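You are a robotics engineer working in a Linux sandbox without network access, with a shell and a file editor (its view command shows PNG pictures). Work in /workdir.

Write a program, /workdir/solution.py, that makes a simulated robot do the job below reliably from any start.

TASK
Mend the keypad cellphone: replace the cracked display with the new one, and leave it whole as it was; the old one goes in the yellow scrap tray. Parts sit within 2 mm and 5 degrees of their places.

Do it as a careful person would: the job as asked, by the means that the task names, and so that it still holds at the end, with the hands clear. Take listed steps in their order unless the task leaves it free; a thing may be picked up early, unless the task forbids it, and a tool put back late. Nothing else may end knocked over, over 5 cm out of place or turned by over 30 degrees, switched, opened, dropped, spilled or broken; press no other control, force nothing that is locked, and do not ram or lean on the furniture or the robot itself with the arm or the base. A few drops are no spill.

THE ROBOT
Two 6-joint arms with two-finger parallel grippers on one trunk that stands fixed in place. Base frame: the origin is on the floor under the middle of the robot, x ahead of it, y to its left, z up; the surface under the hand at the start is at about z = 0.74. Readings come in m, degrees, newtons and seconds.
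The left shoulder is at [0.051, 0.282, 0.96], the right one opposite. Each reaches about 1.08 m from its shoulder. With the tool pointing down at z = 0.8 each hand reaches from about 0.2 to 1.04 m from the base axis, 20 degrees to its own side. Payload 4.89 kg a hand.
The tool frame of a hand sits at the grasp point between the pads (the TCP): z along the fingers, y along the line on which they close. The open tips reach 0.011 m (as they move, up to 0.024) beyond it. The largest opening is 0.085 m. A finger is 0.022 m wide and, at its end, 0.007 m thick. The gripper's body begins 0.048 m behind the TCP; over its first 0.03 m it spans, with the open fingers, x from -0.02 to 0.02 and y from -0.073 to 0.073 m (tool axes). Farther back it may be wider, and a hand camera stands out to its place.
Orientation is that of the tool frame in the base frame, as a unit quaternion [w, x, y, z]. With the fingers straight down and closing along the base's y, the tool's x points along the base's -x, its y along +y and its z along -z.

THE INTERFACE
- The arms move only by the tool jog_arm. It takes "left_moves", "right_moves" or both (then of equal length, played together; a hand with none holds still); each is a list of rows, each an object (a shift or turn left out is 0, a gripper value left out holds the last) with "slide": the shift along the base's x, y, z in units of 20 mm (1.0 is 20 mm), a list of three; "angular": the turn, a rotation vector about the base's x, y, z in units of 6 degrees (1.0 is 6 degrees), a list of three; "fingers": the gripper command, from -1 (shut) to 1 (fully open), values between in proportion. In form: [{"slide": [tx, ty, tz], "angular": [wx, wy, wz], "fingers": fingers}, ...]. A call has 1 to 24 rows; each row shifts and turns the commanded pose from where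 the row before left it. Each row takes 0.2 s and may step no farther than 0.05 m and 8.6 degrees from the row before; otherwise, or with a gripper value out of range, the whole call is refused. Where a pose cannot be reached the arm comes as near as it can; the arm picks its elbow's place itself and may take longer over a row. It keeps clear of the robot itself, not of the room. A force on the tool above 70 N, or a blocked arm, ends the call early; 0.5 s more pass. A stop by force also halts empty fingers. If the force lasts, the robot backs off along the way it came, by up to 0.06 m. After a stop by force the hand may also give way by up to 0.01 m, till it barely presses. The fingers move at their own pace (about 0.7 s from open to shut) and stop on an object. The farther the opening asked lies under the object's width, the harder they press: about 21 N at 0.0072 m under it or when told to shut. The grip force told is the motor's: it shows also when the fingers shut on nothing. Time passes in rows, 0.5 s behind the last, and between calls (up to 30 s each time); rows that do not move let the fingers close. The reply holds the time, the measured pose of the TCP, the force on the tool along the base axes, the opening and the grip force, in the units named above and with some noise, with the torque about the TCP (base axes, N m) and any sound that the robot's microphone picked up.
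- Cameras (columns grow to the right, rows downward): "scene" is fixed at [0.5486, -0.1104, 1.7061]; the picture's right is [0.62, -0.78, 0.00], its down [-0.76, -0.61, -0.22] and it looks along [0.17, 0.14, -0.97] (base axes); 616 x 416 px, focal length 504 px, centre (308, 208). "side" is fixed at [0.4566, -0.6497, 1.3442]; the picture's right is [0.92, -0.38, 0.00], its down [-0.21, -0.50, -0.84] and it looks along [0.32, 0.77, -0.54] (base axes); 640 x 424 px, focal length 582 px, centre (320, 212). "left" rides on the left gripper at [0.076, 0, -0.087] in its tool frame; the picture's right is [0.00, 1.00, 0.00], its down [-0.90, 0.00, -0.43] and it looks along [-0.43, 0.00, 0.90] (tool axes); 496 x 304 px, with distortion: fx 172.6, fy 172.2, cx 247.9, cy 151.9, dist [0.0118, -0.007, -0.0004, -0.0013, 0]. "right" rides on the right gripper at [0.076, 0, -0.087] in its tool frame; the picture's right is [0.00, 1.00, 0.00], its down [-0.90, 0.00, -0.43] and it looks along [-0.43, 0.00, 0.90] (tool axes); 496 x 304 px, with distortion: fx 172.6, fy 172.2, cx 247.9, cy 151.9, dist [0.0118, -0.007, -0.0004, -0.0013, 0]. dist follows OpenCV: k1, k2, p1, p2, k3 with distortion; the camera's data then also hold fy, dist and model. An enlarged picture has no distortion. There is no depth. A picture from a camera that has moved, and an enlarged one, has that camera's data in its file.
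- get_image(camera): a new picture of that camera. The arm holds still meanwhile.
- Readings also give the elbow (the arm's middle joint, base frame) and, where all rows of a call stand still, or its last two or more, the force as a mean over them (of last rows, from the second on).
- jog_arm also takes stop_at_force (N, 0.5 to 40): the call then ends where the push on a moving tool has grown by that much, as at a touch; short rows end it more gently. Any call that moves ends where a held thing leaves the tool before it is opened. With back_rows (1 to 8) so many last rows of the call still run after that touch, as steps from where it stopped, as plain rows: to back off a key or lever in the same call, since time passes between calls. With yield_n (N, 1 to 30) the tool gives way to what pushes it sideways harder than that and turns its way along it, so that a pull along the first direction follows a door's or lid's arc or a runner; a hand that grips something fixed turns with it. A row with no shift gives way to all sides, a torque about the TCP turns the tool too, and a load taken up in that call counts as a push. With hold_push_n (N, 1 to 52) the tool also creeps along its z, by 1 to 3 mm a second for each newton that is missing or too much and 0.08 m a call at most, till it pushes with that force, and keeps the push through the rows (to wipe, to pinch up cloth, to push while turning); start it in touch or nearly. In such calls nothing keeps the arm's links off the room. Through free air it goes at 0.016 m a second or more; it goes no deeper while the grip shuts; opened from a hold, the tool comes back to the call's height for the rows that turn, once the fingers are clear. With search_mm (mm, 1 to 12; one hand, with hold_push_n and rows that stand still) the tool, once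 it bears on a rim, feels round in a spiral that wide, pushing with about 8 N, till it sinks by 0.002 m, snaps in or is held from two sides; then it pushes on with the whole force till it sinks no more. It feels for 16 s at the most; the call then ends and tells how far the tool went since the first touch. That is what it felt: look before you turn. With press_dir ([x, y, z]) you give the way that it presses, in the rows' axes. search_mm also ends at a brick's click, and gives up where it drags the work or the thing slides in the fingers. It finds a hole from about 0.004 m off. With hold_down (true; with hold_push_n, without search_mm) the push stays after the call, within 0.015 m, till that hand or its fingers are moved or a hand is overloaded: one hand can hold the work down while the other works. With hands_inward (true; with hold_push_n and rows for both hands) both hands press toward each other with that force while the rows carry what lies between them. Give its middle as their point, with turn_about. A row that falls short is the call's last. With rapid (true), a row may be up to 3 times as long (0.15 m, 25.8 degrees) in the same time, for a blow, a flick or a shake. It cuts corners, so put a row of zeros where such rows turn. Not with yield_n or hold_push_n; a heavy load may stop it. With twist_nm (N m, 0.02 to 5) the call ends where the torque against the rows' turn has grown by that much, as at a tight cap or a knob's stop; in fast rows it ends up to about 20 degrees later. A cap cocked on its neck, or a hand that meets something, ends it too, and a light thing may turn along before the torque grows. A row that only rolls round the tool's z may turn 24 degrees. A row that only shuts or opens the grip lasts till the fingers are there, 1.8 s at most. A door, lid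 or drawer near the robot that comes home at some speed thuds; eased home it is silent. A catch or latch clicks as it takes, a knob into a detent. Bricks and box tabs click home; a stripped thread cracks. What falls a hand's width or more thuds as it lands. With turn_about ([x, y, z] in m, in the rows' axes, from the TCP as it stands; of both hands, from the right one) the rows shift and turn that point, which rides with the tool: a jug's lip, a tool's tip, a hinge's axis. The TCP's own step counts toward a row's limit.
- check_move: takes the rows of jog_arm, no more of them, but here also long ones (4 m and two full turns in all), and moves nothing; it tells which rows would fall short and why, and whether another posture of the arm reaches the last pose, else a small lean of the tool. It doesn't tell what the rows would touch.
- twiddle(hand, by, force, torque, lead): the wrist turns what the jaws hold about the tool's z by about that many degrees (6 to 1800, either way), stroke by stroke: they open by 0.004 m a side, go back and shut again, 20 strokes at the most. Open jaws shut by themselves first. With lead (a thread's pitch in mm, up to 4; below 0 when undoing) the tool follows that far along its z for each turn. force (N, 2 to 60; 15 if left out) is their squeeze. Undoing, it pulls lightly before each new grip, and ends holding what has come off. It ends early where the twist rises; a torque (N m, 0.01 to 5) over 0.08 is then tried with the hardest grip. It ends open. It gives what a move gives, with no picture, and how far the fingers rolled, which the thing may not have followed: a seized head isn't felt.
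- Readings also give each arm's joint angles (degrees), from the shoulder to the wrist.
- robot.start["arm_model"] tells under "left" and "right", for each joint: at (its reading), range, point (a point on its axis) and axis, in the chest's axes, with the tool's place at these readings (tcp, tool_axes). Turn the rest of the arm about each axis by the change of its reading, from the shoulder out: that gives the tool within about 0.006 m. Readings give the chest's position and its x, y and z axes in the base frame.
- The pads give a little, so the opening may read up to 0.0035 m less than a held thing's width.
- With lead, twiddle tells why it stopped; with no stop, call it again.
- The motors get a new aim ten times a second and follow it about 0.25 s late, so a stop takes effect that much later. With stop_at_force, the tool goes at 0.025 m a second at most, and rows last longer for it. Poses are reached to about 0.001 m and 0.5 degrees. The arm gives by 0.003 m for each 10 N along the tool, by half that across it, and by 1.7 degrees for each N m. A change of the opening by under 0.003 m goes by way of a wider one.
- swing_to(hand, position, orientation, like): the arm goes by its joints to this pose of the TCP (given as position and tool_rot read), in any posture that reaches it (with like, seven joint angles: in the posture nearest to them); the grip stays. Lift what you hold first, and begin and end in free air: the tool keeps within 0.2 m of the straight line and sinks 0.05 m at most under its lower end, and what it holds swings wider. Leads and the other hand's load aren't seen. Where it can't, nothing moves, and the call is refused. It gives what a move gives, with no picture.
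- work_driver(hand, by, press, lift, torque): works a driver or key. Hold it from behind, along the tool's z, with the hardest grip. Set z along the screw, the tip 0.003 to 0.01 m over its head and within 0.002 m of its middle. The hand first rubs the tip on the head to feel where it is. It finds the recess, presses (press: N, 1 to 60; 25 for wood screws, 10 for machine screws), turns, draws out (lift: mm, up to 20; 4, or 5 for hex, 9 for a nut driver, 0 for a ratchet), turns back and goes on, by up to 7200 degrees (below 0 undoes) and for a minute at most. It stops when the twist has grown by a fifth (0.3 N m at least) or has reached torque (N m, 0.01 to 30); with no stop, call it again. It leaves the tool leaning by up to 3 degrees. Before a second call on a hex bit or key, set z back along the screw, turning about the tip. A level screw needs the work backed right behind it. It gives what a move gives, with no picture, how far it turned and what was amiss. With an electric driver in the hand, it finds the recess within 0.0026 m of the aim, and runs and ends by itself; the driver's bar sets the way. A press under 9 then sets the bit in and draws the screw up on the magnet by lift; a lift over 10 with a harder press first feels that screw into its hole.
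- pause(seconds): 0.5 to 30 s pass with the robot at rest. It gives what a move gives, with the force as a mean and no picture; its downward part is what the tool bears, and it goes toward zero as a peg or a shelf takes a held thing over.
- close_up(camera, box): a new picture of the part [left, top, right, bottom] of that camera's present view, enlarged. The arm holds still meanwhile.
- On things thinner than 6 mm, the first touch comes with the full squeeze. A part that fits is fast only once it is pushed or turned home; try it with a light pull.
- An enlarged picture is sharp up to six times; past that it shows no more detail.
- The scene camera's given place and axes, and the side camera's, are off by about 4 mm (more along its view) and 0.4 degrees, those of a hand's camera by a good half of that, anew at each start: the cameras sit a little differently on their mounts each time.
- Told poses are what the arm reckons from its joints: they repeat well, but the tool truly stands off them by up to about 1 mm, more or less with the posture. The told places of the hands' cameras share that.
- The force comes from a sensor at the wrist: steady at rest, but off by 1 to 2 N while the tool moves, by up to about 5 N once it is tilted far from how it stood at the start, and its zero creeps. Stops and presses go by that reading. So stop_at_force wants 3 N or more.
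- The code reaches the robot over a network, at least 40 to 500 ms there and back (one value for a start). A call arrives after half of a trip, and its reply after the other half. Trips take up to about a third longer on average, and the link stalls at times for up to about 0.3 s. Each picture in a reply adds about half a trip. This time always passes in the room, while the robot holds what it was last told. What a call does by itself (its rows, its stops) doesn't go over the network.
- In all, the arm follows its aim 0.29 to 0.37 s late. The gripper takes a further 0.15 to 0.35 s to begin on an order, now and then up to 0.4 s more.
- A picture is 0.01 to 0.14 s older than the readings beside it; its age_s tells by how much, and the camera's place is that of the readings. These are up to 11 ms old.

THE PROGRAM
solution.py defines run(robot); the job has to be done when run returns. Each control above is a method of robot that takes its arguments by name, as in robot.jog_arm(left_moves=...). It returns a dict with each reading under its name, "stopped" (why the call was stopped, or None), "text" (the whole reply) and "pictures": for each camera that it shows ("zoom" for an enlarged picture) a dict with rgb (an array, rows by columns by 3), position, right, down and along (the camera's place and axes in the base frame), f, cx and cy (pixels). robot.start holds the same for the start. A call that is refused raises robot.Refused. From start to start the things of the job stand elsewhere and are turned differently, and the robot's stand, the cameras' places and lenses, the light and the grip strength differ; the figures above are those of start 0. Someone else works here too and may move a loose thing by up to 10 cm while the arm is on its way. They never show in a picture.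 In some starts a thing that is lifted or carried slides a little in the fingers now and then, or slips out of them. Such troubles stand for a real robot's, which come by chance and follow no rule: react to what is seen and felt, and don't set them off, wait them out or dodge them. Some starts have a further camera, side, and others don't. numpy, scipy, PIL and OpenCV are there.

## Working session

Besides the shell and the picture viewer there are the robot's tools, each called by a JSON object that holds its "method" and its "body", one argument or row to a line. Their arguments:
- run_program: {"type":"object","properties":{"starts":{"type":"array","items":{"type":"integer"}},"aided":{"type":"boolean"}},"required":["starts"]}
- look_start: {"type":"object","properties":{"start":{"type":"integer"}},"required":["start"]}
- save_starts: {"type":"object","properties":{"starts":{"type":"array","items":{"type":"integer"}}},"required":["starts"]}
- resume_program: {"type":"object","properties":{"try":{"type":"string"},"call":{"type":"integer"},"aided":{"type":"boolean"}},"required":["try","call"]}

Start 0 reads:
clock: 0.0
left_position: [0.572, 0.2521, 1.0392]
left_tool_rot: [0.0, 0.0, 1.0, 0.0]
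left_force: [0.0, 0.0, 0.0]
left_ft_torque: [0.0, 0.0, 0.0]
left_grip_width: 0.0853
left_finger_force: 0.0
left_joint angles: [3.8, 5.9, 0.0, 99.1, 105.0, 90.0, 3.7]
left_elbow: [0.103, 0.4102, 1.383]
right_position: [0.5366, -0.281, 1.0808]
right_tool_rot: [-0.001, 0.001, 1.0, 0.002]
right_force: [0.0, 0.0, 0.0]
right_ft_torque: [0.0, 0.0, 0.0]
right_grip_width: 0.0853
right_finger_force: 0.1
right_joint angles: [0.5, -1.2, 0.0, 100.3, 99.0, 89.8, 0.7]
right_elbow: [0.051, -0.413, 1.3851]
chest position: [-0.0, -0.0001, 0.96]
chest axes: [[1.0, 0.0, 0.0], [0.0, 1.0, 0.0], [0.0, 0.0, 1.0]]
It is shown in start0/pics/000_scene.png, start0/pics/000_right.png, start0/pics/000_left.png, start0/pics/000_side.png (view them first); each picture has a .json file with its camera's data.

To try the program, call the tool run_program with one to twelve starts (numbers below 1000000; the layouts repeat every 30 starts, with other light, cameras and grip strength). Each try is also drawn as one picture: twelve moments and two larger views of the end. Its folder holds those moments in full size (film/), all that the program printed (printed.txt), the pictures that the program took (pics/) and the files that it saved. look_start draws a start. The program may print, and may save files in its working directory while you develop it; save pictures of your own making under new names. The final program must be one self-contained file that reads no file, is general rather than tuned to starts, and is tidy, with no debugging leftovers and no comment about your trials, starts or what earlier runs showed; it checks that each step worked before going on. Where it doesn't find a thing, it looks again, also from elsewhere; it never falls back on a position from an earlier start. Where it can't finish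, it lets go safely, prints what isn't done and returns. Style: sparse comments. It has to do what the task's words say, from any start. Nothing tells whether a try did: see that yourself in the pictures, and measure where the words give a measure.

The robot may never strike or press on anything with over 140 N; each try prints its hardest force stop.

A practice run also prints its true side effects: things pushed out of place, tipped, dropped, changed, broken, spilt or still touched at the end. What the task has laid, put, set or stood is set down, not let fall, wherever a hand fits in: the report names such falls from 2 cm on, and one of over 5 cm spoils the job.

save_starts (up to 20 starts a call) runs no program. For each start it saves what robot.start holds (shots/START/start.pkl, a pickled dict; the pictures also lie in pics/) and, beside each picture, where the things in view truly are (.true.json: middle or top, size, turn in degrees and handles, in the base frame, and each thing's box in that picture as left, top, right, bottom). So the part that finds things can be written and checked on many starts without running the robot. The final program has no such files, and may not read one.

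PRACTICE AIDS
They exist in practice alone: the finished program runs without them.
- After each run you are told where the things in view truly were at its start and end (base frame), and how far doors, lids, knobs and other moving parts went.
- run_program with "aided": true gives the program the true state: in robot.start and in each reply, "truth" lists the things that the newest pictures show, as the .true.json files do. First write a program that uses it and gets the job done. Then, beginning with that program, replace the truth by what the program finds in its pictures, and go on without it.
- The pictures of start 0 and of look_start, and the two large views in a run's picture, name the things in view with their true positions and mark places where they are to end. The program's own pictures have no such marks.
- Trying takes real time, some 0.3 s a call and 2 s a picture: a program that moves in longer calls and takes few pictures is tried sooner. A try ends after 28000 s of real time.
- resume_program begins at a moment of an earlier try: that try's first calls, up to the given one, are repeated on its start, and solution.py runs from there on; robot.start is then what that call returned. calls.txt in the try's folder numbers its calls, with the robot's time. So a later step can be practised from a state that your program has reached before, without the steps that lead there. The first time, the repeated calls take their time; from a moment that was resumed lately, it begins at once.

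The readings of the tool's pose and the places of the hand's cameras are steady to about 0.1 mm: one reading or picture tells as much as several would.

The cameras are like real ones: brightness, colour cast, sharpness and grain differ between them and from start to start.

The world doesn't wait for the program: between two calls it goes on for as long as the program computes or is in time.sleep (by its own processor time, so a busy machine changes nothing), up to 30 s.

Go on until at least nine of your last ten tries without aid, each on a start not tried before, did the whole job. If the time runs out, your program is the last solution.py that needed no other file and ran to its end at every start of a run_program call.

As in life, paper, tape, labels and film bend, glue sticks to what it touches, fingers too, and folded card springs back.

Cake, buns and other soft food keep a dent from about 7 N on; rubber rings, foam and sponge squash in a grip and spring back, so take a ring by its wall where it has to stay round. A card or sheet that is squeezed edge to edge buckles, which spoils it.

```bash
cd /workdir && ls -laR . | head -50 && cat start0/pics/*.json
```

```text
.:
total 16
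drwxr-xr-x  4 agent agent 4096 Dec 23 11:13 .
drwxr-xr-x 22 root  root  4096 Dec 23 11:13 ..
drwxr-xr-x  2 agent agent 4096 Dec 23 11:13 pics
drwxr-xr-x  3 agent agent 4096 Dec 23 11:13 start0

./pics:
total 8
drwxr-xr-x 2 agent agent 4096 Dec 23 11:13 .
drwxr-xr-x 4 agent agent 4096 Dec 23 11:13 ..

./start0:
total 12
drwxr-xr-x 3 agent agent 4096 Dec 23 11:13 .
drwxr-xr-x 4 agent agent 4096 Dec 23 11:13 ..
drwxr-xr-x 2 agent agent 4096 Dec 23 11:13 pics

./start0/pics:
total 1128
drwxr-xr-x 2 agent agent   4096 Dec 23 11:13 .
drwxr-xr-x 3 agent agent   4096 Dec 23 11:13 ..
-rw-r--r-- 1 agent agent    270 Jan  1  1970 000_left.json
-rw-r--r-- 1 agent agent 195466 Jan  1  1970 000_left.png
-rw-r--r-- 1 agent agent    274 Jan  1  1970 000_right.json
-rw-r--r-- 1 agent agent 188362 Jan  1  1970 000_right.png
-rw-r--r-- 1 agent agent    198 Jan  1  1970 000_scene.json
-rw-r--r-- 1 agent agent 351830 Jan  1  1970 000_scene.png
-rw-r--r-- 1 agent agent    199 Jan  1  1970 000_side.json
-rw-r--r-- 1 agent agent 392466 Jan  1  1970 000_side.png
{"position": [0.495, 0.252, 1.1255], "right": [0.0008, 1.0, 0.0011], "down": [0.9024, -0.0012, 0.431], "along": [0.431, 0.0006, -0.9024], "f": 172.6, "cx": 247.9, "cy": 151.9, "fy": 172.2, "dist": [0.0118, -0.007, -0.0004, -0.0013, 0], "model": "radial", "age_s": 0.048}{"position": [0.4599, -0.2811, 1.1681], "right": [0.0021, 1.0, 0.0034], "down": [0.9023, -0.0033, 0.4309], "along": [0.431, 0.0022, -0.9023], "f": 172.6, "cx": 247.9, "cy": 151.9, "fy": 172.2, "dist": [0.0118, -0.007, -0.0004, -0.0013, 0], "model": "radial", "age_s": 0.052}{"position": [0.5486, -0.1104, 1.7061], "right": [0.6217, -0.7833, 0.0], "down": [-0.7637, -0.6061, -0.2224], "along": [0.1742, 0.1383, -0.975], "f": 503.6, "cx": 308.0, "cy": 208.0, "age_s": 0.107}{"position":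 [0.4566, -0.6497, 1.3442], "right": [0.9236, -0.3833, 0.0], "down": [-0.2088, -0.5032, -0.8386], "along": [0.3214, 0.7745, -0.5448], "f": 582.5, "cx": 320.0, "cy": 212.0, "age_s": 0.058}
```

View /workdir/start0/pics/000_scene.png

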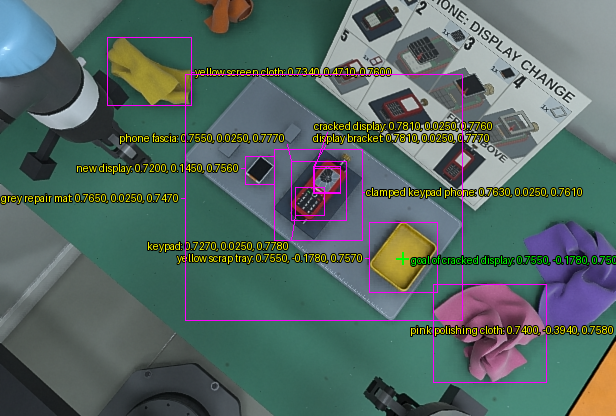

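View /workdir/start0/pics/000_side.png

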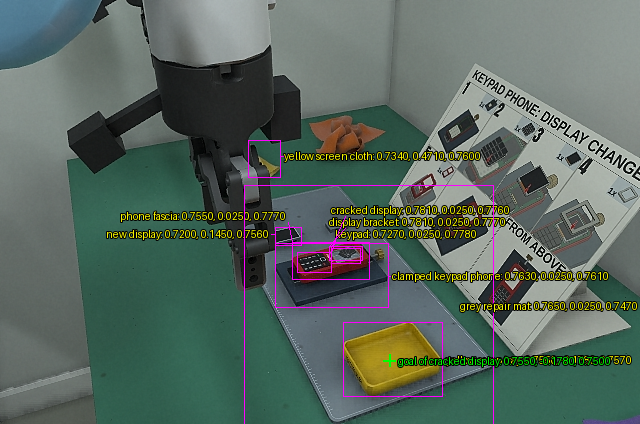

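View /workdir/start0/pics/000_left.png

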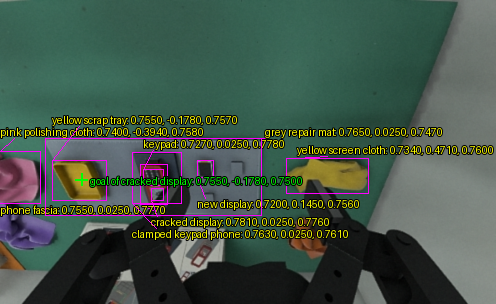

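View /workdir/start0/pics/000_right.png

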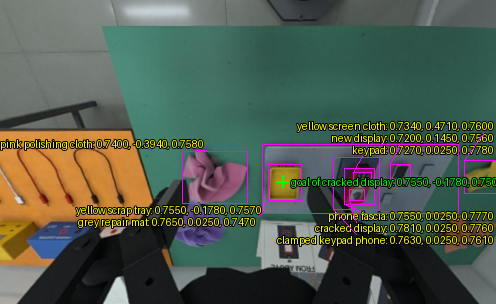

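{"method": "save_starts", "body": {
  "starts": [0,1,2,3,4,5,6,7,8,9,10,11]
}}

```text
shots/0: start.pkl, pics/000_scene.true.json, pics/000_right.true.json, pics/000_left.true.json, pics/000_side.true.json
shots/1: start.pkl, pics/000_scene.true.json, pics/000_right.true.json, pics/000_left.true.json, pics/000_side.true.json
shots/2: start.pkl, pics/000_scene.true.json, pics/000_right.true.json, pics/000_left.true.json, pics/000_side.true.json
shots/3: start.pkl, pics/000_scene.true.json, pics/000_right.true.json, pics/000_left.true.json, pics/000_side.true.json
shots/4: start.pkl, pics/000_scene.true.json, pics/000_right.true.json, pics/000_left.true.json, pics/000_side.true.json
shots/5: start.pkl, pics/000_scene.true.json, pics/000_right.true.json, pics/000_left.true.json, pics/000_side.true.json
shots/6: start.pkl, pics/000_scene.true.json, pics/000_right.true.json, pics/000_left.true.json, pics/000_side.true.json
shots/7: start.pkl, pics/000_scene.true.json, pics/000_right.true.json, pics/000_left.true.json, pics/000_side.true.json
shots/8: start.pkl, pics/000_scene.true.json, pics/000_right.true.json, pics/000_left.true.json, pics/000_side.true.json
shots/9: start.pkl, pics/000_scene.true.json, pics/000_right.true.json, pics/000_left.true.json, pics/000_side.true.json
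shots/10: start.pkl, pics/000_scene.true.json, pics/000_right.true.json, pics/000_left.true.json, pics/000_side.true.json
shots/11: start.pkl, pics/000_scene.true.json, pics/000_right.true.json, pics/000_left.true.json, pics/000_side.true.json
```

```bash
cd /workdir && ls -R shots | head -40; cat shots/0/pics/*scene.true.json; nproc; free -g; python3 -c "import cv2, scipy, numpy; print(cv2.__version__, scipy.__version__, numpy.__version__)"; pip list 2>/dev/null | head -50
```

```text
shots:
0
1
10
11
2
3
4
5
6
7
8
9

shots/0:
pics
start.pkl

shots/0/pics:
000_left.json
000_left.png
000_left.true.json
000_right.json
000_right.png
000_right.true.json
000_scene.json
000_scene.png
000_scene.true.json
000_side.json
000_side.png
000_side.true.json

shots/1:
pics
start.pkl

shots/1/pics:
000_left.json
000_left.png
000_left.true.json
{"time_s": 0.0, "things": [{"name": "keypad", "centre": [0.727, 0.025, 0.778], "size": [0.04, 0.047, 0.009], "yaw": -90.0, "tilt": 0, "foot_top_z": [0.774, 0.783], "box": [295, 187, 324, 215]}, {"name": "new display", "centre": [0.72, 0.145, 0.756], "size": [0.035, 0.047, 0.004], "yaw": -90.0, "tilt": 0, "foot_top_z": [0.754, 0.758], "box": [245, 156, 274, 184]}, {"name": "display bracket", "centre": [0.781, 0.025, 0.777], "size": [0.043, 0.055, 0.005], "yaw": -90.0, "tilt": 0, "foot_top_z": [0.774, 0.779], "box": [313, 166, 340, 193]}, {"name": "phone fascia", "centre": [0.755, 0.025, 0.777], "size": [0.05, 0.116, 0.009], "yaw": -90.0, "tilt": 0, "foot_top_z": [0.773, 0.782], "box": [291, 161, 346, 220]}, {"name": "cracked display", "centre": [0.781, 0.025, 0.776], "size": [0.035, 0.047, 0.004], "yaw": -90.0, "tilt": 0, "foot_top_z": [0.774, 0.778], "box": [314, 168, 340, 192]}, {"name": "scrap", "top": [0.755, -0.178, 0.75], "size": [0.079, 0.104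], "yaw": -90.0}, {"name": "yellow screen cloth", "centre": [0.734, 0.471, 0.76], "corners": [[0.689, 0.507, 0.77], [0.742, 0.353, 0.742], [0.801, 0.399, 0.747], [0.763, 0.546, 0.747]], "top_z": 0.794, "own_corners": [[0.772, 0.464, 0.741], [0.722, 0.553, 0.741], [0.692, 0.41, 0.745], [0.742, 0.353, 0.742]], "lies_open": 0.22, "box": [107, 37, 191, 105]}, {"name": "pink polishing cloth", "centre": [0.74, -0.394, 0.758], "corners": [[0.662, -0.424, 0.745], [0.806, -0.469, 0.752], [0.835, -0.368, 0.745], [0.708, -0.283, 0.752]], "top_z": 0.804, "own_corners": [[0.743, -0.475, 0.741], [0.679, -0.381, 0.741], [0.708, -0.283, 0.752], [0.785, -0.447, 0.741]], "lies_open": 0.38, "box": [433, 284, 546, 382]}, {"name": "clamped keypad phone", "centre": [0.763, 0.025, 0.761], "size": [0.1, 0.171, 0.03], "yaw": -90.0, "tilt": 0, "foot_top_z": [0.746, 0.776], "box": [274, 149, 362, 240]}, {"name": "yellow scrap tray", "centre": [0.755, -0.178, 0.757], "size": [0.085, 0.11, 0.022], "yaw": -90.0, "tilt": 0, "foot_top_z": [0.746, 0.768], "box": [369, 222, 437, 292]}, {"name": "grey repair mat", "centre": [0.765, 0.025, 0.747], "size": [0.52, 0.24, 0.014], "yaw": -90.0, "tilt": 0, "foot_top_z": [0.74, 0.754], "box": [185, 74, 462, 320]}]}2
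               total        used        free      shared  buff/cache   available
Mem:               3           0           3           0           0           3
Swap:              0           0           0
4.12.0 1.16.1 2.3.5
```

{"method": "save_starts", "body": {
  "starts": [12,13,14,15,16,17,18,19,20,21,22,23,24,25,26,27,28,29]
}}

```text
shots/12: start.pkl, pics/000_scene.true.json, pics/000_right.true.json, pics/000_left.true.json, pics/000_side.true.json
shots/13: start.pkl, pics/000_scene.true.json, pics/000_right.true.json, pics/000_left.true.json, pics/000_side.true.json
shots/14: start.pkl, pics/000_scene.true.json, pics/000_right.true.json, pics/000_left.true.json, pics/000_side.true.json
shots/15: start.pkl, pics/000_scene.true.json, pics/000_right.true.json, pics/000_left.true.json, pics/000_side.true.json
shots/16: start.pkl, pics/000_scene.true.json, pics/000_right.true.json, pics/000_left.true.json, pics/000_side.true.json
shots/17: start.pkl, pics/000_scene.true.json, pics/000_right.true.json, pics/000_left.true.json, pics/000_side.true.json
shots/18: start.pkl, pics/000_scene.true.json, pics/000_right.true.json, pics/000_left.true.json, pics/000_side.true.json
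shots/19: start.pkl, pics/000_scene.true.json, pics/000_right.true.json, pics/000_left.true.json, pics/000_side.true.json
shots/20: start.pkl, pics/000_scene.true.json, pics/000_right.true.json, pics/000_left.true.json, pics/000_side.true.json
shots/21: start.pkl, pics/000_scene.true.json, pics/000_right.true.json, pics/000_left.true.json, pics/000_side.true.json
shots/22: start.pkl, pics/000_scene.true.json, pics/000_right.true.json, pics/000_left.true.json, pics/000_side.true.json
shots/23: start.pkl, pics/000_scene.true.json, pics/000_right.true.json, pics/000_left.true.json, pics/000_side.true.json
shots/24: start.pkl, pics/000_scene.true.json, pics/000_right.true.json, pics/000_left.true.json, pics/000_side.true.json
shots/25: start.pkl, pics/000_scene.true.json, pics/000_right.true.json, pics/000_left.true.json, pics/000_side.true.json
shots/26: start.pkl, pics/000_scene.true.json, pics/000_right.true.json, pics/000_left.true.json, pics/000_side.true.json
shots/27: start.pkl, pics/000_scene.true.json, pics/000_right.true.json, pics/000_left.true.json, pics/000_side.true.json
shots/28: start.pkl, pics/000_scene.true.json, pics/000_right.true.json, pics/000_left.true.json, pics/000_side.true.json
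shots/29: start.pkl, pics/000_scene.true.json, pics/000_right.true.json, pics/000_left.true.json, pics/000_side.true.json
```

```bash
cd /workdir && mkdir -p tools && cat > tools/summ.py <<'E'
import json,glob,pickle,sys
for s in range(30):
    seen={}
    for f in glob.glob(f'shots/{s}/pics/*.true.json'):
        for t in json.load(open(f))['things']: seen[t['name']]=t
    st=pickle.load(open(f'shots/{s}/start.pkl','rb'))
    print('==',s,list(st['pictures']),st['left_position'],st['right_position'],st['chest position'] if 'chest position' in st else '')
    for n,t in sorted(seen.items()):
        if 'size' in t: print('   ',n,t.get('centre',t.get('top')),t['size'],t.get('yaw'),t.get('foot_top_z'))
        else: print('   ',n,t.get('centre'))
E
python3 tools/summ.py | head -150; python3 -c "
import pickle
s=pickle.load(open('shots/0/start.pkl','rb'))
for k,v in s.items():
    if k!='pictures': print(k,v)
"
```

```text
== 0 ['scene', 'right', 'left', 'side'] [0.572, 0.2521, 1.0392] [0.5366, -0.281, 1.0808] [-0.0, -0.0001, 0.96]
    clamped keypad phone [0.763, 0.025, 0.761] [0.1, 0.171, 0.03] -90.0 [0.746, 0.776]
    cracked display [0.781, 0.025, 0.776] [0.035, 0.047, 0.004] -90.0 [0.774, 0.778]
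    display bracket [0.781, 0.025, 0.777] [0.043, 0.055, 0.005] -90.0 [0.774, 0.779]
    grey repair mat [0.765, 0.025, 0.747] [0.52, 0.24, 0.014] -90.0 [0.74, 0.754]
    keypad [0.727, 0.025, 0.778] [0.04, 0.047, 0.009] -90.0 [0.774, 0.783]
    new display [0.72, 0.145, 0.756] [0.035, 0.047, 0.004] -90.0 [0.754, 0.758]
    phone fascia [0.755, 0.025, 0.777] [0.05, 0.116, 0.009] -90.0 [0.773, 0.782]
    pink polishing cloth [0.74, -0.394, 0.758]
    scrap [0.755, -0.178, 0.75] [0.079, 0.104] -90.0 None
    yellow scrap tray [0.755, -0.178, 0.757] [0.085, 0.11, 0.022] -90.0 [0.746, 0.768]
    yellow screen cloth [0.734, 0.471, 0.76]
== 1 ['scene', 'right', 'left', 'side'] [0.582, 0.2555, 1.0662] [0.5739, -0.2419, 1.0048] [-0.0001, 0.0001, 0.9601]
    clamped keypad phone [0.763, 0.025, 0.761] [0.1, 0.171, 0.03] -90.0 [0.746, 0.776]
    cracked display [0.781, 0.025, 0.776] [0.035, 0.047, 0.004] -90.0 [0.774, 0.778]
    display bracket [0.781, 0.025, 0.777] [0.043, 0.055, 0.005] -90.0 [0.774, 0.779]
    grey repair mat [0.765, 0.025, 0.747] [0.52, 0.24, 0.014] -90.0 [0.74, 0.754]
    keypad [0.727, 0.025, 0.778] [0.04, 0.047, 0.009] -90.0 [0.774, 0.783]
    new display [0.72, 0.145, 0.756] [0.035, 0.047, 0.004] -90.0 [0.754, 0.758]
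    phone fascia [0.755, 0.025, 0.777] [0.05, 0.116, 0.009] -90.0 [0.773, 0.782]
    pink polishing cloth [0.74, -0.394, 0.758]
    scrap [0.755, -0.178, 0.75] [0.079, 0.104] -90.0 None
    yellow scrap tray [0.755, -0.178, 0.757] [0.085, 0.11, 0.022] -90.0 [0.746, 0.768]
    yellow screen cloth [0.734, 0.471, 0.76]
== 2 ['scene', 'right', 'left', 'side'] [0.5383, 0.3134, 1.0506] [0.5667, -0.2047, 1.0793] [-0.0001, 0.0001, 0.96]
    clamped keypad phone [0.763, 0.075, 0.761] [0.1, 0.171, 0.03] -90.0 [0.746, 0.776]
    cracked display [0.781, 0.075, 0.776] [0.035, 0.047, 0.004] -90.0 [0.774, 0.778]
    display bracket [0.781, 0.075, 0.777] [0.043, 0.055, 0.005] -90.0 [0.774, 0.779]
    grey repair mat [0.765, 0.075, 0.747] [0.52, 0.24, 0.014] -90.0 [0.74, 0.754]
    keypad [0.727, 0.075, 0.778] [0.04, 0.047, 0.009] -90.0 [0.774, 0.783]
    new display [0.72, 0.195, 0.756] [0.035, 0.047, 0.004] -90.0 [0.754, 0.758]
    phone fascia [0.755, 0.075, 0.777] [0.05, 0.116, 0.009] -90.0 [0.773, 0.782]
    pink polishing cloth [0.74, -0.344, 0.758]
    scrap [0.755, -0.128, 0.75] [0.079, 0.104] -90.0 None
    yellow scrap tray [0.755, -0.128, 0.757] [0.085, 0.11, 0.022] -90.0 [0.746, 0.768]
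    yellow screen cloth [0.734, 0.521, 0.76]
== 3 ['scene', 'right', 'left', 'side'] [0.5383, 0.1565, 1.0031] [0.6464, -0.2604, 1.0093] [-0.0002, -0.0, 0.9602]
    clamped keypad phone [0.763, -0.025, 0.761] [0.1, 0.171, 0.03] -90.0 [0.746, 0.776]
    cracked display [0.781, -0.025, 0.776] [0.035, 0.047, 0.004] -90.0 [0.774, 0.778]
    display bracket [0.781, -0.025, 0.777] [0.043, 0.055, 0.005] -90.0 [0.774, 0.779]
    grey repair mat [0.765, -0.025, 0.747] [0.52, 0.24, 0.014] -90.0 [0.74, 0.754]
    keypad [0.727, -0.025, 0.778] [0.04, 0.047, 0.009] -90.0 [0.774, 0.783]
    new display [0.72, 0.095, 0.756] [0.035, 0.047, 0.004] -90.0 [0.754, 0.758]
    phone fascia [0.755, -0.025, 0.777] [0.05, 0.116, 0.009] -90.0 [0.773, 0.782]
    pink polishing cloth [0.74, -0.444, 0.758]
    scrap [0.755, -0.228, 0.75] [0.079, 0.104] -90.0 None
    yellow scrap tray [0.755, -0.228, 0.757] [0.085, 0.11, 0.022] -90.0 [0.746, 0.768]
    yellow screen cloth [0.734, 0.421, 0.76]
== 4 ['scene', 'right', 'left', 'side'] [0.6636, 0.4029, 1.0578] [0.711, -0.2903, 0.9899] [0.0, -0.0, 0.9599]
    clamped keypad phone [0.612, 0.075, 0.761] [0.1, 0.171, 0.03] -90.0 [0.746, 0.776]
    cracked display [0.631, 0.075, 0.776] [0.035, 0.047, 0.004] -90.0 [0.774, 0.778]
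    display bracket [0.631, 0.075, 0.777] [0.043, 0.055, 0.005] -90.0 [0.774, 0.779]
    display change leaflet [0.882, 0.115, 0.873] [0.42, 0.193, 0.265] -91.0 [0.74, 1.005]
    keypad [0.576, 0.075, 0.778] [0.04, 0.047, 0.009] -90.0 [0.774, 0.783]
    new display [0.57, 0.195, 0.756] [0.035, 0.047, 0.004] -90.0 [0.754, 0.758]
    orange dusting cloth [0.829, 0.515, 0.757]
    phone fascia [0.605, 0.075, 0.777] [0.05, 0.116, 0.009] -90.0 [0.773, 0.782]
    pink polishing cloth [0.59, -0.344, 0.758]
    purple lens cloth [0.793, -0.41, 0.754]
    scrap [0.605, -0.128, 0.75] [0.079, 0.104] -90.0 None
    yellow scrap tray [0.605, -0.128, 0.757] [0.085, 0.11, 0.022] -90.0 [0.746, 0.768]
    yellow screen cloth [0.584, 0.521, 0.76]
== 5 ['scene', 'right', 'left', 'side'] [0.5402, 0.1497, 1.0521] [0.6639, -0.34, 1.0402] [-0.0, -0.0001, 0.96]
    clamped keypad phone [0.763, -0.025, 0.761] [0.1, 0.171, 0.03] -90.0 [0.746, 0.776]
    cracked display [0.781, -0.025, 0.776] [0.035, 0.047, 0.004] -90.0 [0.774, 0.778]
    display bracket [0.781, -0.025, 0.777] [0.043, 0.055, 0.005] -90.0 [0.774, 0.779]
    grey repair mat [0.765, -0.025, 0.747] [0.52, 0.24, 0.014] -90.0 [0.74, 0.754]
    keypad [0.727, -0.025, 0.778] [0.04, 0.047, 0.009] -90.0 [0.774, 0.783]
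    new display [0.72, 0.095, 0.756] [0.035, 0.047, 0.004] -90.0 [0.754, 0.758]
    phone fascia [0.755, -0.025, 0.777] [0.05, 0.116, 0.009] -90.0 [0.773, 0.782]
    pink polishing cloth [0.74, -0.444, 0.758]
    purple lens cloth [0.943, -0.51, 0.754]
    scrap [0.755, -0.228, 0.75] [0.079, 0.104] -90.0 None
    yellow scrap tray [0.755, -0.228, 0.757] [0.085, 0.11, 0.022] -90.0 [0.746, 0.768]
    yellow screen cloth [0.734, 0.421, 0.76]
== 6 ['scene', 'right', 'left', 'side'] [0.5858, 0.4276, 1.0637] [0.542, -0.1444, 1.0082] [-0.0001, -0.0001, 0.9599]
    clamped keypad phone [0.763, 0.125, 0.761] [0.1, 0.171, 0.03] -90.0 [0.746, 0.776]
    cracked display [0.781, 0.125, 0.776] [0.035, 0.047, 0.004] -90.0 [0.774, 0.778]
    display bracket [0.781, 0.125, 0.777] [0.043, 0.055, 0.005] -90.0 [0.774, 0.779]
    grey repair mat [0.765, 0.125, 0.747] [0.52, 0.24, 0.014] -90.0 [0.74, 0.754]
    keypad [0.727, 0.125, 0.778] [0.04, 0.047, 0.009] -90.0 [0.774, 0.783]
    new display [0.72, 0.245, 0.756] [0.035, 0.047, 0.004] -90.0 [0.754, 0.758]
    phone fascia [0.755, 0.125, 0.777] [0.05, 0.116, 0.009] -90.0 [0.773, 0.782]
    pink polishing cloth [0.74, -0.294, 0.758]
    scrap [0.755, -0.078, 0.75] [0.079, 0.104] -90.0 None
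    yellow scrap tray [0.755, -0.078, 0.757] [0.085, 0.11, 0.022] -90.0 [0.746, 0.768]
    yellow screen cloth [0.734, 0.571, 0.76]
== 7 ['scene', 'right', 'left', 'side'] [0.6384, 0.1822, 1.056] [0.5212, -0.2055, 1.096] [-0.0, -0.0002, 0.96]
    clamped keypad phone [0.663, -0.025, 0.761] [0.1, 0.171, 0.03] -90.0 [0.746, 0.776]
    cracked display [0.681, -0.025, 0.776] [0.035, 0.047, 0.004] -90.0 [0.774, 0.778]
    display bracket [0.681, -0.025, 0.777] [0.043, 0.055, 0.005] -90.0 [0.774, 0.779]
    display change leaflet [0.958, -0.001, 0.873] [0.42, 0.193, 0.265] -88.0 [0.74, 1.005]
    grey repair mat [0.665, -0.025, 0.747] [0.52, 0.24, 0.014] -90.0 [0.74, 0.754]
    keypad [0.627, -0.025, 0.778] [0.04, 0.047, 0.009] -90.0 [0.774, 0.783]
    new display [0.62, 0.095, 0.756] [0.035, 0.047, 0.004] -90.0 [0.754, 0.758]
    orange dusting cloth [0.879, 0.414, 0.757]
    phone fascia [0.655, -0.025, 0.777] [0.05, 0.116, 0.009] -90.0 [0.773, 0.782]
    pink polishing cloth [0.64, -0.444, 0.758]
    scrap [0.655, -0.228, 0.75] [0.079, 0.104] -90.0 None
    yellow scrap tray [0.655, -0.228, 0.757] [0.085, 0.11, 0.022] -90.0 [0.746, 0.768]
    yellow screen cloth [0.634, 0.421, 0.76]
== 8 ['scene', 'right', 'left', 'side'] [0.5967, 0.2371, 1.0783] [0.6425, -0.2661, 1.096] [0.0002, -0.0, 0.9599]
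    clamped keypad phone [0.713, -0.025, 0.761] [0.1, 0.171, 0.03] -90.0 [0.746, 0.776]
    cracked display [0.731, -0.025, 0.776] [0.035, 0.047, 0.004] -90.0 [0.774, 0.778]
    display bracket [0.731, -0.025, 0.777] [0.043, 0.055, 0.005] -90.0 [0.774, 0.779]
    grey repair mat [0.715, -0.025, 0.747] [0.52, 0.24, 0.014] -90.0 [0.74, 0.754]
    keypad [0.677, -0.025, 0.778] [0.04, 0.047, 0.009] -90.0 [0.774, 0.783]
    new display [0.67, 0.095, 0.756] [0.035, 0.047, 0.004] -90.0 [0.754, 0.758]
    phone fascia [0.705, -0.025, 0.777] [0.05, 0.116, 0.009] -90.0 [0.773, 0.782]
    pink polishing cloth [0.69, -0.444, 0.758]
    scrap [0.705, -0.228, 0.75] [0.079, 0.104] -90.0 None
    yellow scrap tray [0.705, -0.228, 0.757] [0.085, 0.11, 0.022] -90.0 [0.746, 0.768]
    yellow screen cloth [0.684, 0.421, 0.76]
== 9 ['scene', 'right', 'left', 'side'] [0.5942, 0.3671, 1.0671] [0.5542, -0.0862, 1.0037] [-0.0001, 0.0, 0.96]
    clamped keypad phone [0.613, 0.125, 0.761] [0.1, 0.171, 0.03] -90.0 [0.746, 0.776]
    cracked display [0.631, 0.125, 0.776] [0.035, 0.047, 0.004] -90.0 [0.774, 0.778]
    display bracket [0.631, 0.125, 0.777] [0.043, 0.055, 0.005] -90.0 [0.774, 0.779]
    display change leaflet [0.883, 0.011, 0.873] [0.42, 0.193, 0.265] -96.0 [0.74, 1.005]
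    grey repair mat [0.615, 0.125, 0.747] [0.52, 0.24, 0.014] -90.0 [0.74, 0.754]
    keypad [0.577, 0.125, 0.778] [0.04, 0.047, 0.009] -90.0 [0.774, 0.783]
    new display [0.57, 0.245, 0.756] [0.035, 0.047, 0.004] -90.0 [0.754, 0.758]
    orange dusting cloth [0.829, 0.564, 0.757]
    phone fascia [0.605, 0.125, 0.777] [0.05, 0.116, 0.009] -90.0 [0.773, 0.782]
    pink polishing cloth [0.59, -0.294, 0.758]
    purple lens cloth [0.793, -0.36, 0.754]
    scrap [0.605, -0.078, 0.75] [0.079, 0.104] -90.0 None
    yellow scrap tray [0.605, -0.078, 0.757] [0.085, 0.11, 0.022] -90.0 [0.746, 0.768]
    yellow screen cloth [0.584, 0.571, 0.76]
== 10 ['scene', 'right', 'left', 'side'] [0.6656, 0.1775, 1.0179] [0.5804, -0.2163, 1.0073] [0.0002, -0.0001, 0.9601]
    clamped keypad phone [0.763, -0.025, 0.761] [0.1, 0.171, 0.03] -90.0 [0.746, 0.776]
    cracked display [0.781, -0.025, 0.776] [0.035, 0.047, 0.004] -90.0 [0.774, 0.778]
    display bracket [0.781, -0.025, 0.777] [0.043, 0.055, 0.005] -90.0 [0.774, 0.779]
    display change leaflet [1.02, 0.033, 0.873] [0.42, 0.193, 0.265] -84.0 [0.74, 1.005]
    grey repair mat [0.765, -0.025, 0.747] [0.52, 0.24, 0.014] -90.0 [0.74, 0.754]
    keypad [0.727, -0.025, 0.778] [0.04, 0.047, 0.009] -90.0 [0.774, 0.783]
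    new display [0.72, 0.095, 0.756] [0.035, 0.047, 0.004] -90.0 [0.754, 0.758]
    phone fascia [0.755, -0.025, 0.777] [0.05, 0.116, 0.009] -90.0 [0.773, 0.782]
    pink polishing cloth [0.74, -0.444, 0.758]
    scrap [0.755, -0.228, 0.75] [0.079, 0.104] -90.0 None
    yellow scrap tray [0.755, -0.228, 0.757] [0.085, 0.11, 0.022] -90.0 [0.746, 0.768]
    yellow screen cloth [0.734, 0.421, 0.76]
== 11 ['scene', 'right', 'left', 'side'] [0.6047, 0.2267, 1.0739] [0.689, -0.3315, 1.0309] [0.0, 0.0003, 0.9602]
    clamped keypad phone [0.663, -0.025, 0.761] [0.1, 0.171, 0.03] -90.0 [0.746, 0.776]
    cracked display [0.681, -0.025, 0.776] [0.035, 0.047, 0.004] -90.0 [0.774, 0.778]
    display bracket [0.681, -0.025, 0.777] [0.043, 0.055, 0.005] -90.0 [0.774, 0.779]
    grey repair mat [0.665, -0.025, 0.747] [0.52, 0.24, 0.014] -90.0 [0.74, 0.754]
    keypad [0.627, -0.025, 0.778] [0.04, 0.047, 0.009] -90.0 [0.774, 0.783]
    new display [0.62, 0.095, 0.756] [0.035, 0.047, 0.004] -90.0 [0.754, 0.758]
    phone fascia [0.655, -0.025, 0.777] [0.05, 0.116, 0.009] -90.0 [0.773, 0.782]
    pink polishing cloth [0.64, -0.444, 0.758]
stopped None
text clock: 0.0
left_position: [0.572, 0.2521, 1.0392]
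left_tool_rot: [0.0, 0.0, 1.0, 0.0]
left_force: [0.0, 0.0, 0.0]
left_ft_torque: [0.0, 0.0, 0.0]
left_grip_width: 0.0853
left_finger_force: 0.0
left_joint angles: [3.8, 5.9, 0.0, 99.1, 105.0, 90.0, 3.7]
left_elbow: [0.103, 0.4102, 1.383]
right_position: [0.5366, -0.281, 1.0808]
right_tool_rot: [-0.001, 0.001, 1.0, 0.002]
right_force: [0.0, 0.0, 0.0]
right_ft_torque: [0.0, 0.0, 0.0]
right_grip_width: 0.0853
right_finger_force: 0.1
right_joint angles: [0.5, -1.2, 0.0, 100.3, 99.0, 89.8, 0.7]
right_elbow: [0.051, -0.413, 1.3851]
chest position: [-0.0, -0.0001, 0.96]
chest axes: [[1.0, 0.0, 0.0], [0.0, 1.0, 0.0], [0.0, 0.0, 1.0]]
clock 0.0
left_position [0.572, 0.2521, 1.0392]
left_tool_rot [0.0, 0.0, 1.0, 0.0]
left_force [0.0, 0.0, 0.0]
left_ft_torque [0.0, 0.0, 0.0]
left_grip_width 0.0853
left_finger_force 0.0
left_joint angles [3.8, 5.9, 0.0, 99.1, 105.0, 90.0, 3.7]
left_elbow [0.103, 0.4102, 1.383]
right_position [0.5366, -0.281, 1.0808]
right_tool_rot [-0.001, 0.001, 1.0, 0.002]
right_force [0.0, 0.0, 0.0]
right_ft_torque [0.0, 0.0, 0.0]
right_grip_width 0.0853
right_finger_force 0.1
right_joint angles [0.5, -1.2, 0.0, 100.3, 99.0, 89.8, 0.7]
right_elbow [0.051, -0.413, 1.3851]
chest position [-0.0, -0.0001, 0.96]
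chest axes [[1.0, 0.0, 0.0], [0.0, 1.0, 0.0], [0.0, 0.0, 1.0]]
arm_model {'left': {'at': [3.77, 5.88, 0.0, 99.13, 104.97, 90.02, 3.73], 'range': [[-170.0, 170.0], [-95.0, 112.0], [0.0, 0.0], [2.0, 164.0], [-66.0, 273.0], [-170.0, 170.0], [-175.0, 175.0]], 'point': [[0.06, 0.42, 0.0], [0.0509, 0.2823, 0.0], [0.0509, 0.2823, 0.0], [0.103, 0.4102, 0.4228], [0.4808, 0.3852, 0.3213], [0.4724, 0.2585, 0.3213], [0.5721, 0.252, 0.2212]], 'axis': [[0.0, 0.0, -1.0], [0.0658, 0.9978, 0.0], [0.0, 0.0, 0.0], [0.0658, 0.9978, 0.0], [-0.0658, -0.9978, 0.0], [0.9978, -0.0658, -0.0006], [0.0006, -0.0004, 1.0]], 'slides': [False, False, False, False, False, False, False], 'tcp': [0.5721, 0.252, 0.0792], 'tool_axes': [[-1.0, 0.0007, 0.0006], [0.0007, 1.0, 0.0004], [-0.0006, 0.0004, -1.0]]}, 'right': {'at': [0.53, -1.21, 0.0, 100.31, 99.04, 89.81, 0.65], 'range': [[-170.0, 170.0], [-95.0, 112.0], [0.0, 0.0], [2.0, 164.0], [-66.0, 273.0], [-170.0, 170.0], [-175.0, 175.0]], 'point': [[0.06, -0.42, 0.0], [0.0587, -0.282, 0.0], [0.0587, -0.282, 0.0], [0.0509, -0.4131, 0.4249], [0.438, -0.4095, 0.3629], [0.4368, -0.2825, 0.3629], [0.5367, -0.2813, 0.2628]], 'axis': [[0.0, 0.0, 1.0], [-0.0093, 1.0, 0.0], [0.0, 0.0, 0.0], [-0.0093, 1.0, 0.0], [0.0093, -1.0, 0.0], [-1.0, -0.0093, 0.001], [-0.001, 0.0033, -1.0]], 'slides': [False, False, False, False, False, False, False], 'tcp': [0.5366, -0.2808, 0.1208], 'tool_axes': [[-1.0, 0.0021, 0.0011], [0.0021, 1.0, 0.0033], [-0.001, 0.0033, -1.0]]}}Traceback (most recent call last):
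  File "/workdir/tools/summ.py", line 7, in <module>
    print('==',s,list(st['pictures']),st['left_position'],st['right_position'],st['chest position'] if 'chest position' in st else '')
    ~~~~~^^^^^^^^^^^^^^^^^^^^^^^^^^^^^^^^^^^^^^^^^^^^^^^^^^^^^^^^^^^^^^^^^^^^^^^^^^^^^^^^^^^^^^^^^^^^^^^^^^^^^^^^^^^^^^^^^^^^^^^^^^^^^
BrokenPipeError: [Errno 32] Broken pipe
```

```bash
cd /workdir && cat > tools/summ.py <<'E'
import json,glob,pickle,sys
import numpy as np
for s in range(30):
    seen={}
    for f in glob.glob(f'shots/{s}/pics/*.true.json'):
        for t in json.load(open(f))['things']: seen[t['name']]=t
    st=pickle.load(open(f'shots/{s}/start.pkl','rb'))
    p=np.array(seen['phone fascia']['centre'])
    rel=lambda n:(np.round(np.array(seen[n]['centre'])-p,3).tolist(),seen[n]['yaw']) if n in seen else None
    print(s,len(st['pictures']),p,seen['phone fascia']['yaw'],rel('new display'),rel('yellow scrap tray'),rel('display change leaflet'),st['pictures']['scene']['position'], st['pictures']['scene']['f'],st['pictures']['left']['f'])
E
python3 tools/summ.py
cat > solution.py <<'E'
import numpy as np
def run(robot):
    robot.close_up(camera='scene', box=[310,0,600,200])
    robot.close_up(camera='side', box=[390,55,640,225])
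    robot.close_up(camera='side', box=[390,160,640,330])
    robot.close_up(camera='side', box=[280,230,390,305])
    robot.close_up(camera='scene', box=[265,145,385,230])
    robot.close_up(camera='scene', box=[200,95,340,190])
E
```

```text
0 4 [0.755 0.025 0.777] -90.0 ([-0.035, 0.12, -0.021], -90.0) ([0.0, -0.203, -0.02], -90.0) None [ 0.5486 -0.1104  1.7061] 503.6 172.6
1 4 [0.755 0.025 0.777] -90.0 ([-0.035, 0.12, -0.021], -90.0) ([0.0, -0.203, -0.02], -90.0) None [ 0.2559 -0.026   2.005 ] 571.5 172.6
2 4 [0.755 0.075 0.777] -90.0 ([-0.035, 0.12, -0.021], -90.0) ([0.0, -0.203, -0.02], -90.0) None [ 0.5602 -0.126   1.6946] 530.5 172.6
3 4 [ 0.755 -0.025  0.777] -90.0 ([-0.035, 0.12, -0.021], -90.0) ([0.0, -0.203, -0.02], -90.0) None [ 0.4412 -0.0163  1.6379] 483.6 172.6
4 4 [0.605 0.075 0.777] -90.0 ([-0.035, 0.12, -0.021], -90.0) ([0.0, -0.203, -0.02], -90.0) ([0.277, 0.04, 0.096], -91.0) [0.5153 0.1621 1.756 ] 568.3 172.6
5 4 [ 0.755 -0.025  0.777] -90.0 ([-0.035, 0.12, -0.021], -90.0) ([0.0, -0.203, -0.02], -90.0) None [ 0.5631 -0.2417  1.6683] 499.4 172.6
6 4 [0.755 0.125 0.777] -90.0 ([-0.035, 0.12, -0.021], -90.0) ([0.0, -0.203, -0.02], -90.0) None [0.3971 0.4317 1.9854] 571.5 172.6
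7 4 [ 0.655 -0.025  0.777] -90.0 ([-0.035, 0.12, -0.021], -90.0) ([0.0, -0.203, -0.02], -90.0) ([0.303, 0.024, 0.096], -88.0) [ 0.4504 -0.0342  1.6938] 477.0 172.6
8 4 [ 0.705 -0.025  0.777] -90.0 ([-0.035, 0.12, -0.021], -90.0) ([0.0, -0.203, -0.02], -90.0) None [0.4908 0.0771 1.7222] 553.8 172.6
9 4 [0.605 0.125 0.777] -90.0 ([-0.035, 0.12, -0.021], -90.0) ([0.0, -0.203, -0.02], -90.0) ([0.278, -0.114, 0.096], -96.0) [0.4202 0.2436 1.7097] 449.5 172.6
10 4 [ 0.755 -0.025  0.777] -90.0 ([-0.035, 0.12, -0.021], -90.0) ([0.0, -0.203, -0.02], -90.0) ([0.265, 0.058, 0.096], -84.0) [0.5098 0.0888 1.6697] 492.3 172.6
11 4 [ 0.655 -0.025  0.777] -90.0 ([-0.035, 0.12, -0.021], -90.0) ([0.0, -0.203, -0.02], -90.0) None [0.295  0.1022 2.0226] 571.5 172.6
12 4 [0.705 0.125 0.777] -90.0 ([-0.035, 0.12, -0.021], -90.0) ([0.0, -0.203, -0.02], -90.0) None [0.4598 0.1309 1.7272] 550.0 172.6
13 4 [0.605 0.025 0.777] -90.0 ([-0.035, 0.12, -0.021], -90.0) ([0.0, -0.203, -0.02], -90.0) None [ 0.6369 -0.0602  1.7058] 450.9 172.6
14 4 [0.705 0.025 0.777] -90.0 ([-0.035, 0.12, -0.021], -90.0) ([0.0, -0.203, -0.02], -90.0) None [0.363  0.0189 1.6501] 503.3 172.6
15 4 [0.755 0.125 0.777] -90.0 ([-0.035, 0.12, -0.021], -90.0) ([0.0, -0.203, -0.02], -90.0) None [0.5349 0.0385 1.6918] 479.8 172.6
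16 4 [0.755 0.075 0.777] -90.0 ([-0.035, 0.12, -0.021], -90.0) ([0.0, -0.203, -0.02], -90.0) None [0.5884 0.2173 1.6945] 502.0 172.6
17 4 [0.655 0.075 0.777] -90.0 ([-0.035, 0.12, -0.021], -90.0) ([0.0, -0.203, -0.02], -90.0) ([0.267, 0.055, 0.096], -83.0) [0.3567 0.2728 1.6669] 555.0 172.6
18 4 [ 0.755 -0.025  0.777] -90.0 ([-0.035, 0.12, -0.021], -90.0) ([0.0, -0.203, -0.02], -90.0) None [ 0.2285 -0.1487  2.01  ] 571.5 172.6
19 4 [ 0.605 -0.025  0.777] -90.0 ([-0.035, 0.12, -0.021], -90.0) ([0.0, -0.203, -0.02], -90.0) ([0.257, -0.109, 0.096], -91.0) [ 0.3263 -0.0792  1.6871] 496.7 172.6
20 4 [0.655 0.125 0.777] -90.0 ([-0.035, 0.12, -0.021], -90.0) ([0.0, -0.203, -0.02], -90.0) None [0.333  0.193  1.6754] 501.2 172.6
21 4 [0.655 0.025 0.777] -90.0 ([-0.035, 0.12, -0.021], -90.0) ([0.0, -0.203, -0.02], -90.0) None [0.4407 0.0988 1.7244] 539.5 172.6
22 4 [0.755 0.075 0.777] -90.0 ([-0.035, 0.12, -0.021], -90.0) ([0.0, -0.203, -0.02], -90.0) None [0.4968 0.1302 1.7119] 519.3 172.6
23 4 [0.605 0.125 0.777] -90.0 ([-0.035, 0.12, -0.021], -90.0) ([0.0, -0.203, -0.02], -90.0) ([0.281, 0.036, 0.096], -90.0) [0.3865 0.0638 1.7106] 516.1 172.6
24 4 [0.655 0.025 0.777] -90.0 ([-0.035, 0.12, -0.021], -90.0) ([0.0, -0.203, -0.02], -90.0) ([0.276, 0.111, 0.096], -90.0) [ 0.548  -0.0352  1.766 ] 436.7 172.6
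25 4 [0.755 0.075 0.777] -90.0 ([-0.035, 0.12, -0.021], -90.0) ([0.0, -0.203, -0.02], -90.0) None [0.4654 0.0888 1.7138] 500.2 172.6
26 4 [0.655 0.075 0.777] -90.0 ([-0.035, 0.12, -0.021], -90.0) ([0.0, -0.203, -0.02], -90.0) ([0.276, 0.046, 0.096], -95.0) [0.3582 0.0921 1.7044] 571.5 172.6
27 4 [ 0.605 -0.025  0.777] -90.0 ([-0.035, 0.12, -0.021], -90.0) ([0.0, -0.203, -0.02], -90.0) ([0.297, -0.036, 0.096], -93.0) [ 0.4271 -0.1063  1.6941] 471.2 172.6
28 4 [0.605 0.075 0.777] -90.0 ([-0.035, 0.12, -0.021], -90.0) ([0.0, -0.203, -0.02], -90.0) ([0.282, 0.015, 0.096], -86.0) [ 0.3025 -0.0818  1.637 ] 429.6 172.6
29 4 [0.705 0.025 0.777] -90.0 ([-0.035, 0.12, -0.021], -90.0) ([0.0, -0.203, -0.02], -90.0) None [ 0.7203 -0.0349  1.6976] 439.7 172.6
```

{"method": "run_program", "body": {
  "starts": [0]
}}

```text
start 0: the program ran to its end; ended at 2 s after 6 calls; force stops 0; side effects: none; picture: runs/003_start0/film.png
truly, at the start (base frame, m): keypad middle [0.727, 0.025, 0.778], turned -90.0 degrees; new display middle [0.72, 0.145, 0.756], turned -90.0 degrees; display bracket middle [0.781, 0.025, 0.777], turned -90.0 degrees; phone fascia middle [0.755, 0.025, 0.777], turned -90.0 degrees; cracked display middle [0.781, 0.025, 0.776], turned -90.0 degrees; scrap top [0.755, -0.178, 0.75], turned -90.0 degrees; yellow screen cloth middle [0.734, 0.471, 0.76], its own corners [[0.772, 0.464, 0.741], [0.722, 0.553, 0.741], [0.692, 0.41, 0.745], [0.742, 0.353, 0.742]], 22% lying open; pink polishing cloth middle [0.74, -0.394, 0.758], its own corners [[0.743, -0.475, 0.741], [0.679, -0.381, 0.741], [0.708, -0.283, 0.752], [0.785, -0.447, 0.741]], 38% lying open; clamped keypad phone middle [0.763, 0.025, 0.761], turned -90.0 degrees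; yellow scrap tray middle [0.755, -0.178, 0.757], turned -90.0 degrees; grey repair mat middle [0.765, 0.025, 0.747], turned -90.0 degrees
truly, at the end (base frame, m): keypad middle [0.727, 0.025, 0.778], turned -90.0 degrees; new display middle [0.72, 0.145, 0.756], turned -90.0 degrees; display bracket middle [0.781, 0.025, 0.777], turned -90.0 degrees; phone fascia middle [0.755, 0.025, 0.777], turned -90.0 degrees; cracked display middle [0.781, 0.025, 0.776], turned -90.0 degrees; scrap top [0.755, -0.178, 0.75], turned -90.0 degrees; yellow screen cloth middle [0.734, 0.471, 0.76], its own corners [[0.772, 0.464, 0.741], [0.722, 0.553, 0.741], [0.692, 0.41, 0.745], [0.742, 0.353, 0.742]], 22% lying open; pink polishing cloth middle [0.74, -0.394, 0.758], its own corners [[0.743, -0.475, 0.741], [0.679, -0.381, 0.741], [0.708, -0.283, 0.752], [0.785, -0.447, 0.741]], 38% lying open; clamped keypad phone middle [0.763, 0.025, 0.761], turned -90.0 degrees; yellow scrap tray middle [0.755, -0.178, 0.757], turned -90.0 degrees; grey repair mat middle [0.765, 0.025, 0.747], turned -90.0 degrees
```

```bash
cd /workdir && ls -R runs/003_start0; cat runs/003_start0/calls.txt; cat runs/003_start0/pics/*zoom*.json; python3 -c "
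from PIL import Image
import glob
for f in sorted(glob.glob('runs/003_start0/pics/*.png')): print(f,Image.open(f).size)"
```

```text
runs/003_start0:
calls.txt
film
film.png
pics
printed.txt
solution.py

runs/003_start0/film:
00_0s.png
01_0s.png
02_0s.png
03_0s.png
04_0s.png
05_0s.png
06_2s.png
07_2s.png
08_2s.png
09_2s.png
10_2s.png
11_2s.png

runs/003_start0/pics:
000_left.json
000_left.png
000_right.json
000_right.png
000_scene.json
000_scene.png
000_side.json
000_side.png
001_zoom.json
001_zoom.png
002_zoom.json
002_zoom.png
003_zoom.json
003_zoom.png
004_zoom.json
004_zoom.png
005_zoom.json
005_zoom.png
006_zoom.json
006_zoom.png
1 0.1 s close_up
2 0.4 s close_up
3 0.7 s close_up
4 1.0 s close_up
5 1.3 s close_up
6 1.6 s close_up
{"position": [0.5486, -0.1104, 1.7061], "right": [0.6217, -0.7833, 0.0], "down": [-0.7637, -0.6061, -0.2224], "along": [0.1742, 0.1383, -0.975], "f": 1047.5, "cx": 2.2, "cy": 432.6, "age_s": 0.113}{"position": [0.4566, -0.6497, 1.3442], "right": [0.9236, -0.3833, 0.0], "down": [-0.2088, -0.5032, -0.8386], "along": [0.3214, 0.7745, -0.5448], "f": 1452.7, "cx": -158.1, "cy": 391.6, "age_s": 0.076}{"position": [0.4566, -0.6497, 1.3442], "right": [0.9236, -0.3833, 0.0], "down": [-0.2088, -0.5032, -0.8386], "along": [0.3214, 0.7745, -0.5448], "f": 1452.7, "cx": -158.1, "cy": 129.7, "age_s": 0.109}{"position": [0.4566, -0.6497, 1.3442], "right": [0.9236, -0.3833, 0.0], "down": [-0.2088, -0.5032, -0.8386], "along": [0.3214, 0.7745, -0.5448], "f": 3292.9, "cx": 235.2, "cy": -101.8, "age_s": 0.121}{"position": [0.5486, -0.1104, 1.7061], "right": [0.6217, -0.7833, 0.0], "down": [-0.7637, -0.6061, -0.2224], "along": [0.1742, 0.1383, -0.975], "f": 2464.7, "cx": 224.8, "cy": 308.3, "age_s": 0.059}{"position": [0.5486, -0.1104, 1.7061], "right": [0.6217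, -0.7833, 0.0], "down": [-0.7637, -0.6061, -0.2224], "along": [0.1742, 0.1383, -0.975], "f": 2205.3, "cx": 474.4, "cy": 494.8, "age_s": 0.081}runs/003_start0/pics/000_left.png (496, 304)
runs/003_start0/pics/000_right.png (496, 304)
runs/003_start0/pics/000_scene.png (616, 416)
runs/003_start0/pics/000_side.png (640, 424)
runs/003_start0/pics/001_zoom.png (616, 416)
runs/003_start0/pics/002_zoom.png (640, 424)
runs/003_start0/pics/003_zoom.png (640, 424)
runs/003_start0/pics/004_zoom.png (640, 424)
runs/003_start0/pics/005_zoom.png (616, 416)
runs/003_start0/pics/006_zoom.png (616, 416)
```

```bash
cd /workdir && cat > tools/mont.py <<'E'
import sys
from PIL import Image
out=sys.argv[1]; cols=int(sys.argv[2]); sc=float(sys.argv[3]); fs=sys.argv[4:]
ims=[Image.open(f).convert('RGB') for f in fs]
ims=[i.resize((int(i.width*sc),int(i.height*sc)),Image.LANCZOS) for i in ims]
w=max(i.width for i in ims);h=max(i.height for i in ims)
rows=(len(ims)+cols-1)//cols
M=Image.new('RGB',(w*cols,h*rows))
for k,i in enumerate(ims): M.paste(i,((k%cols)*w,(k//cols)*h))
M.save(out)
E
python3 tools/mont.py pics/m1.png 2 1.2 runs/003_start0/pics/00[1-6]_zoom.png
```

```text
(no output)
```

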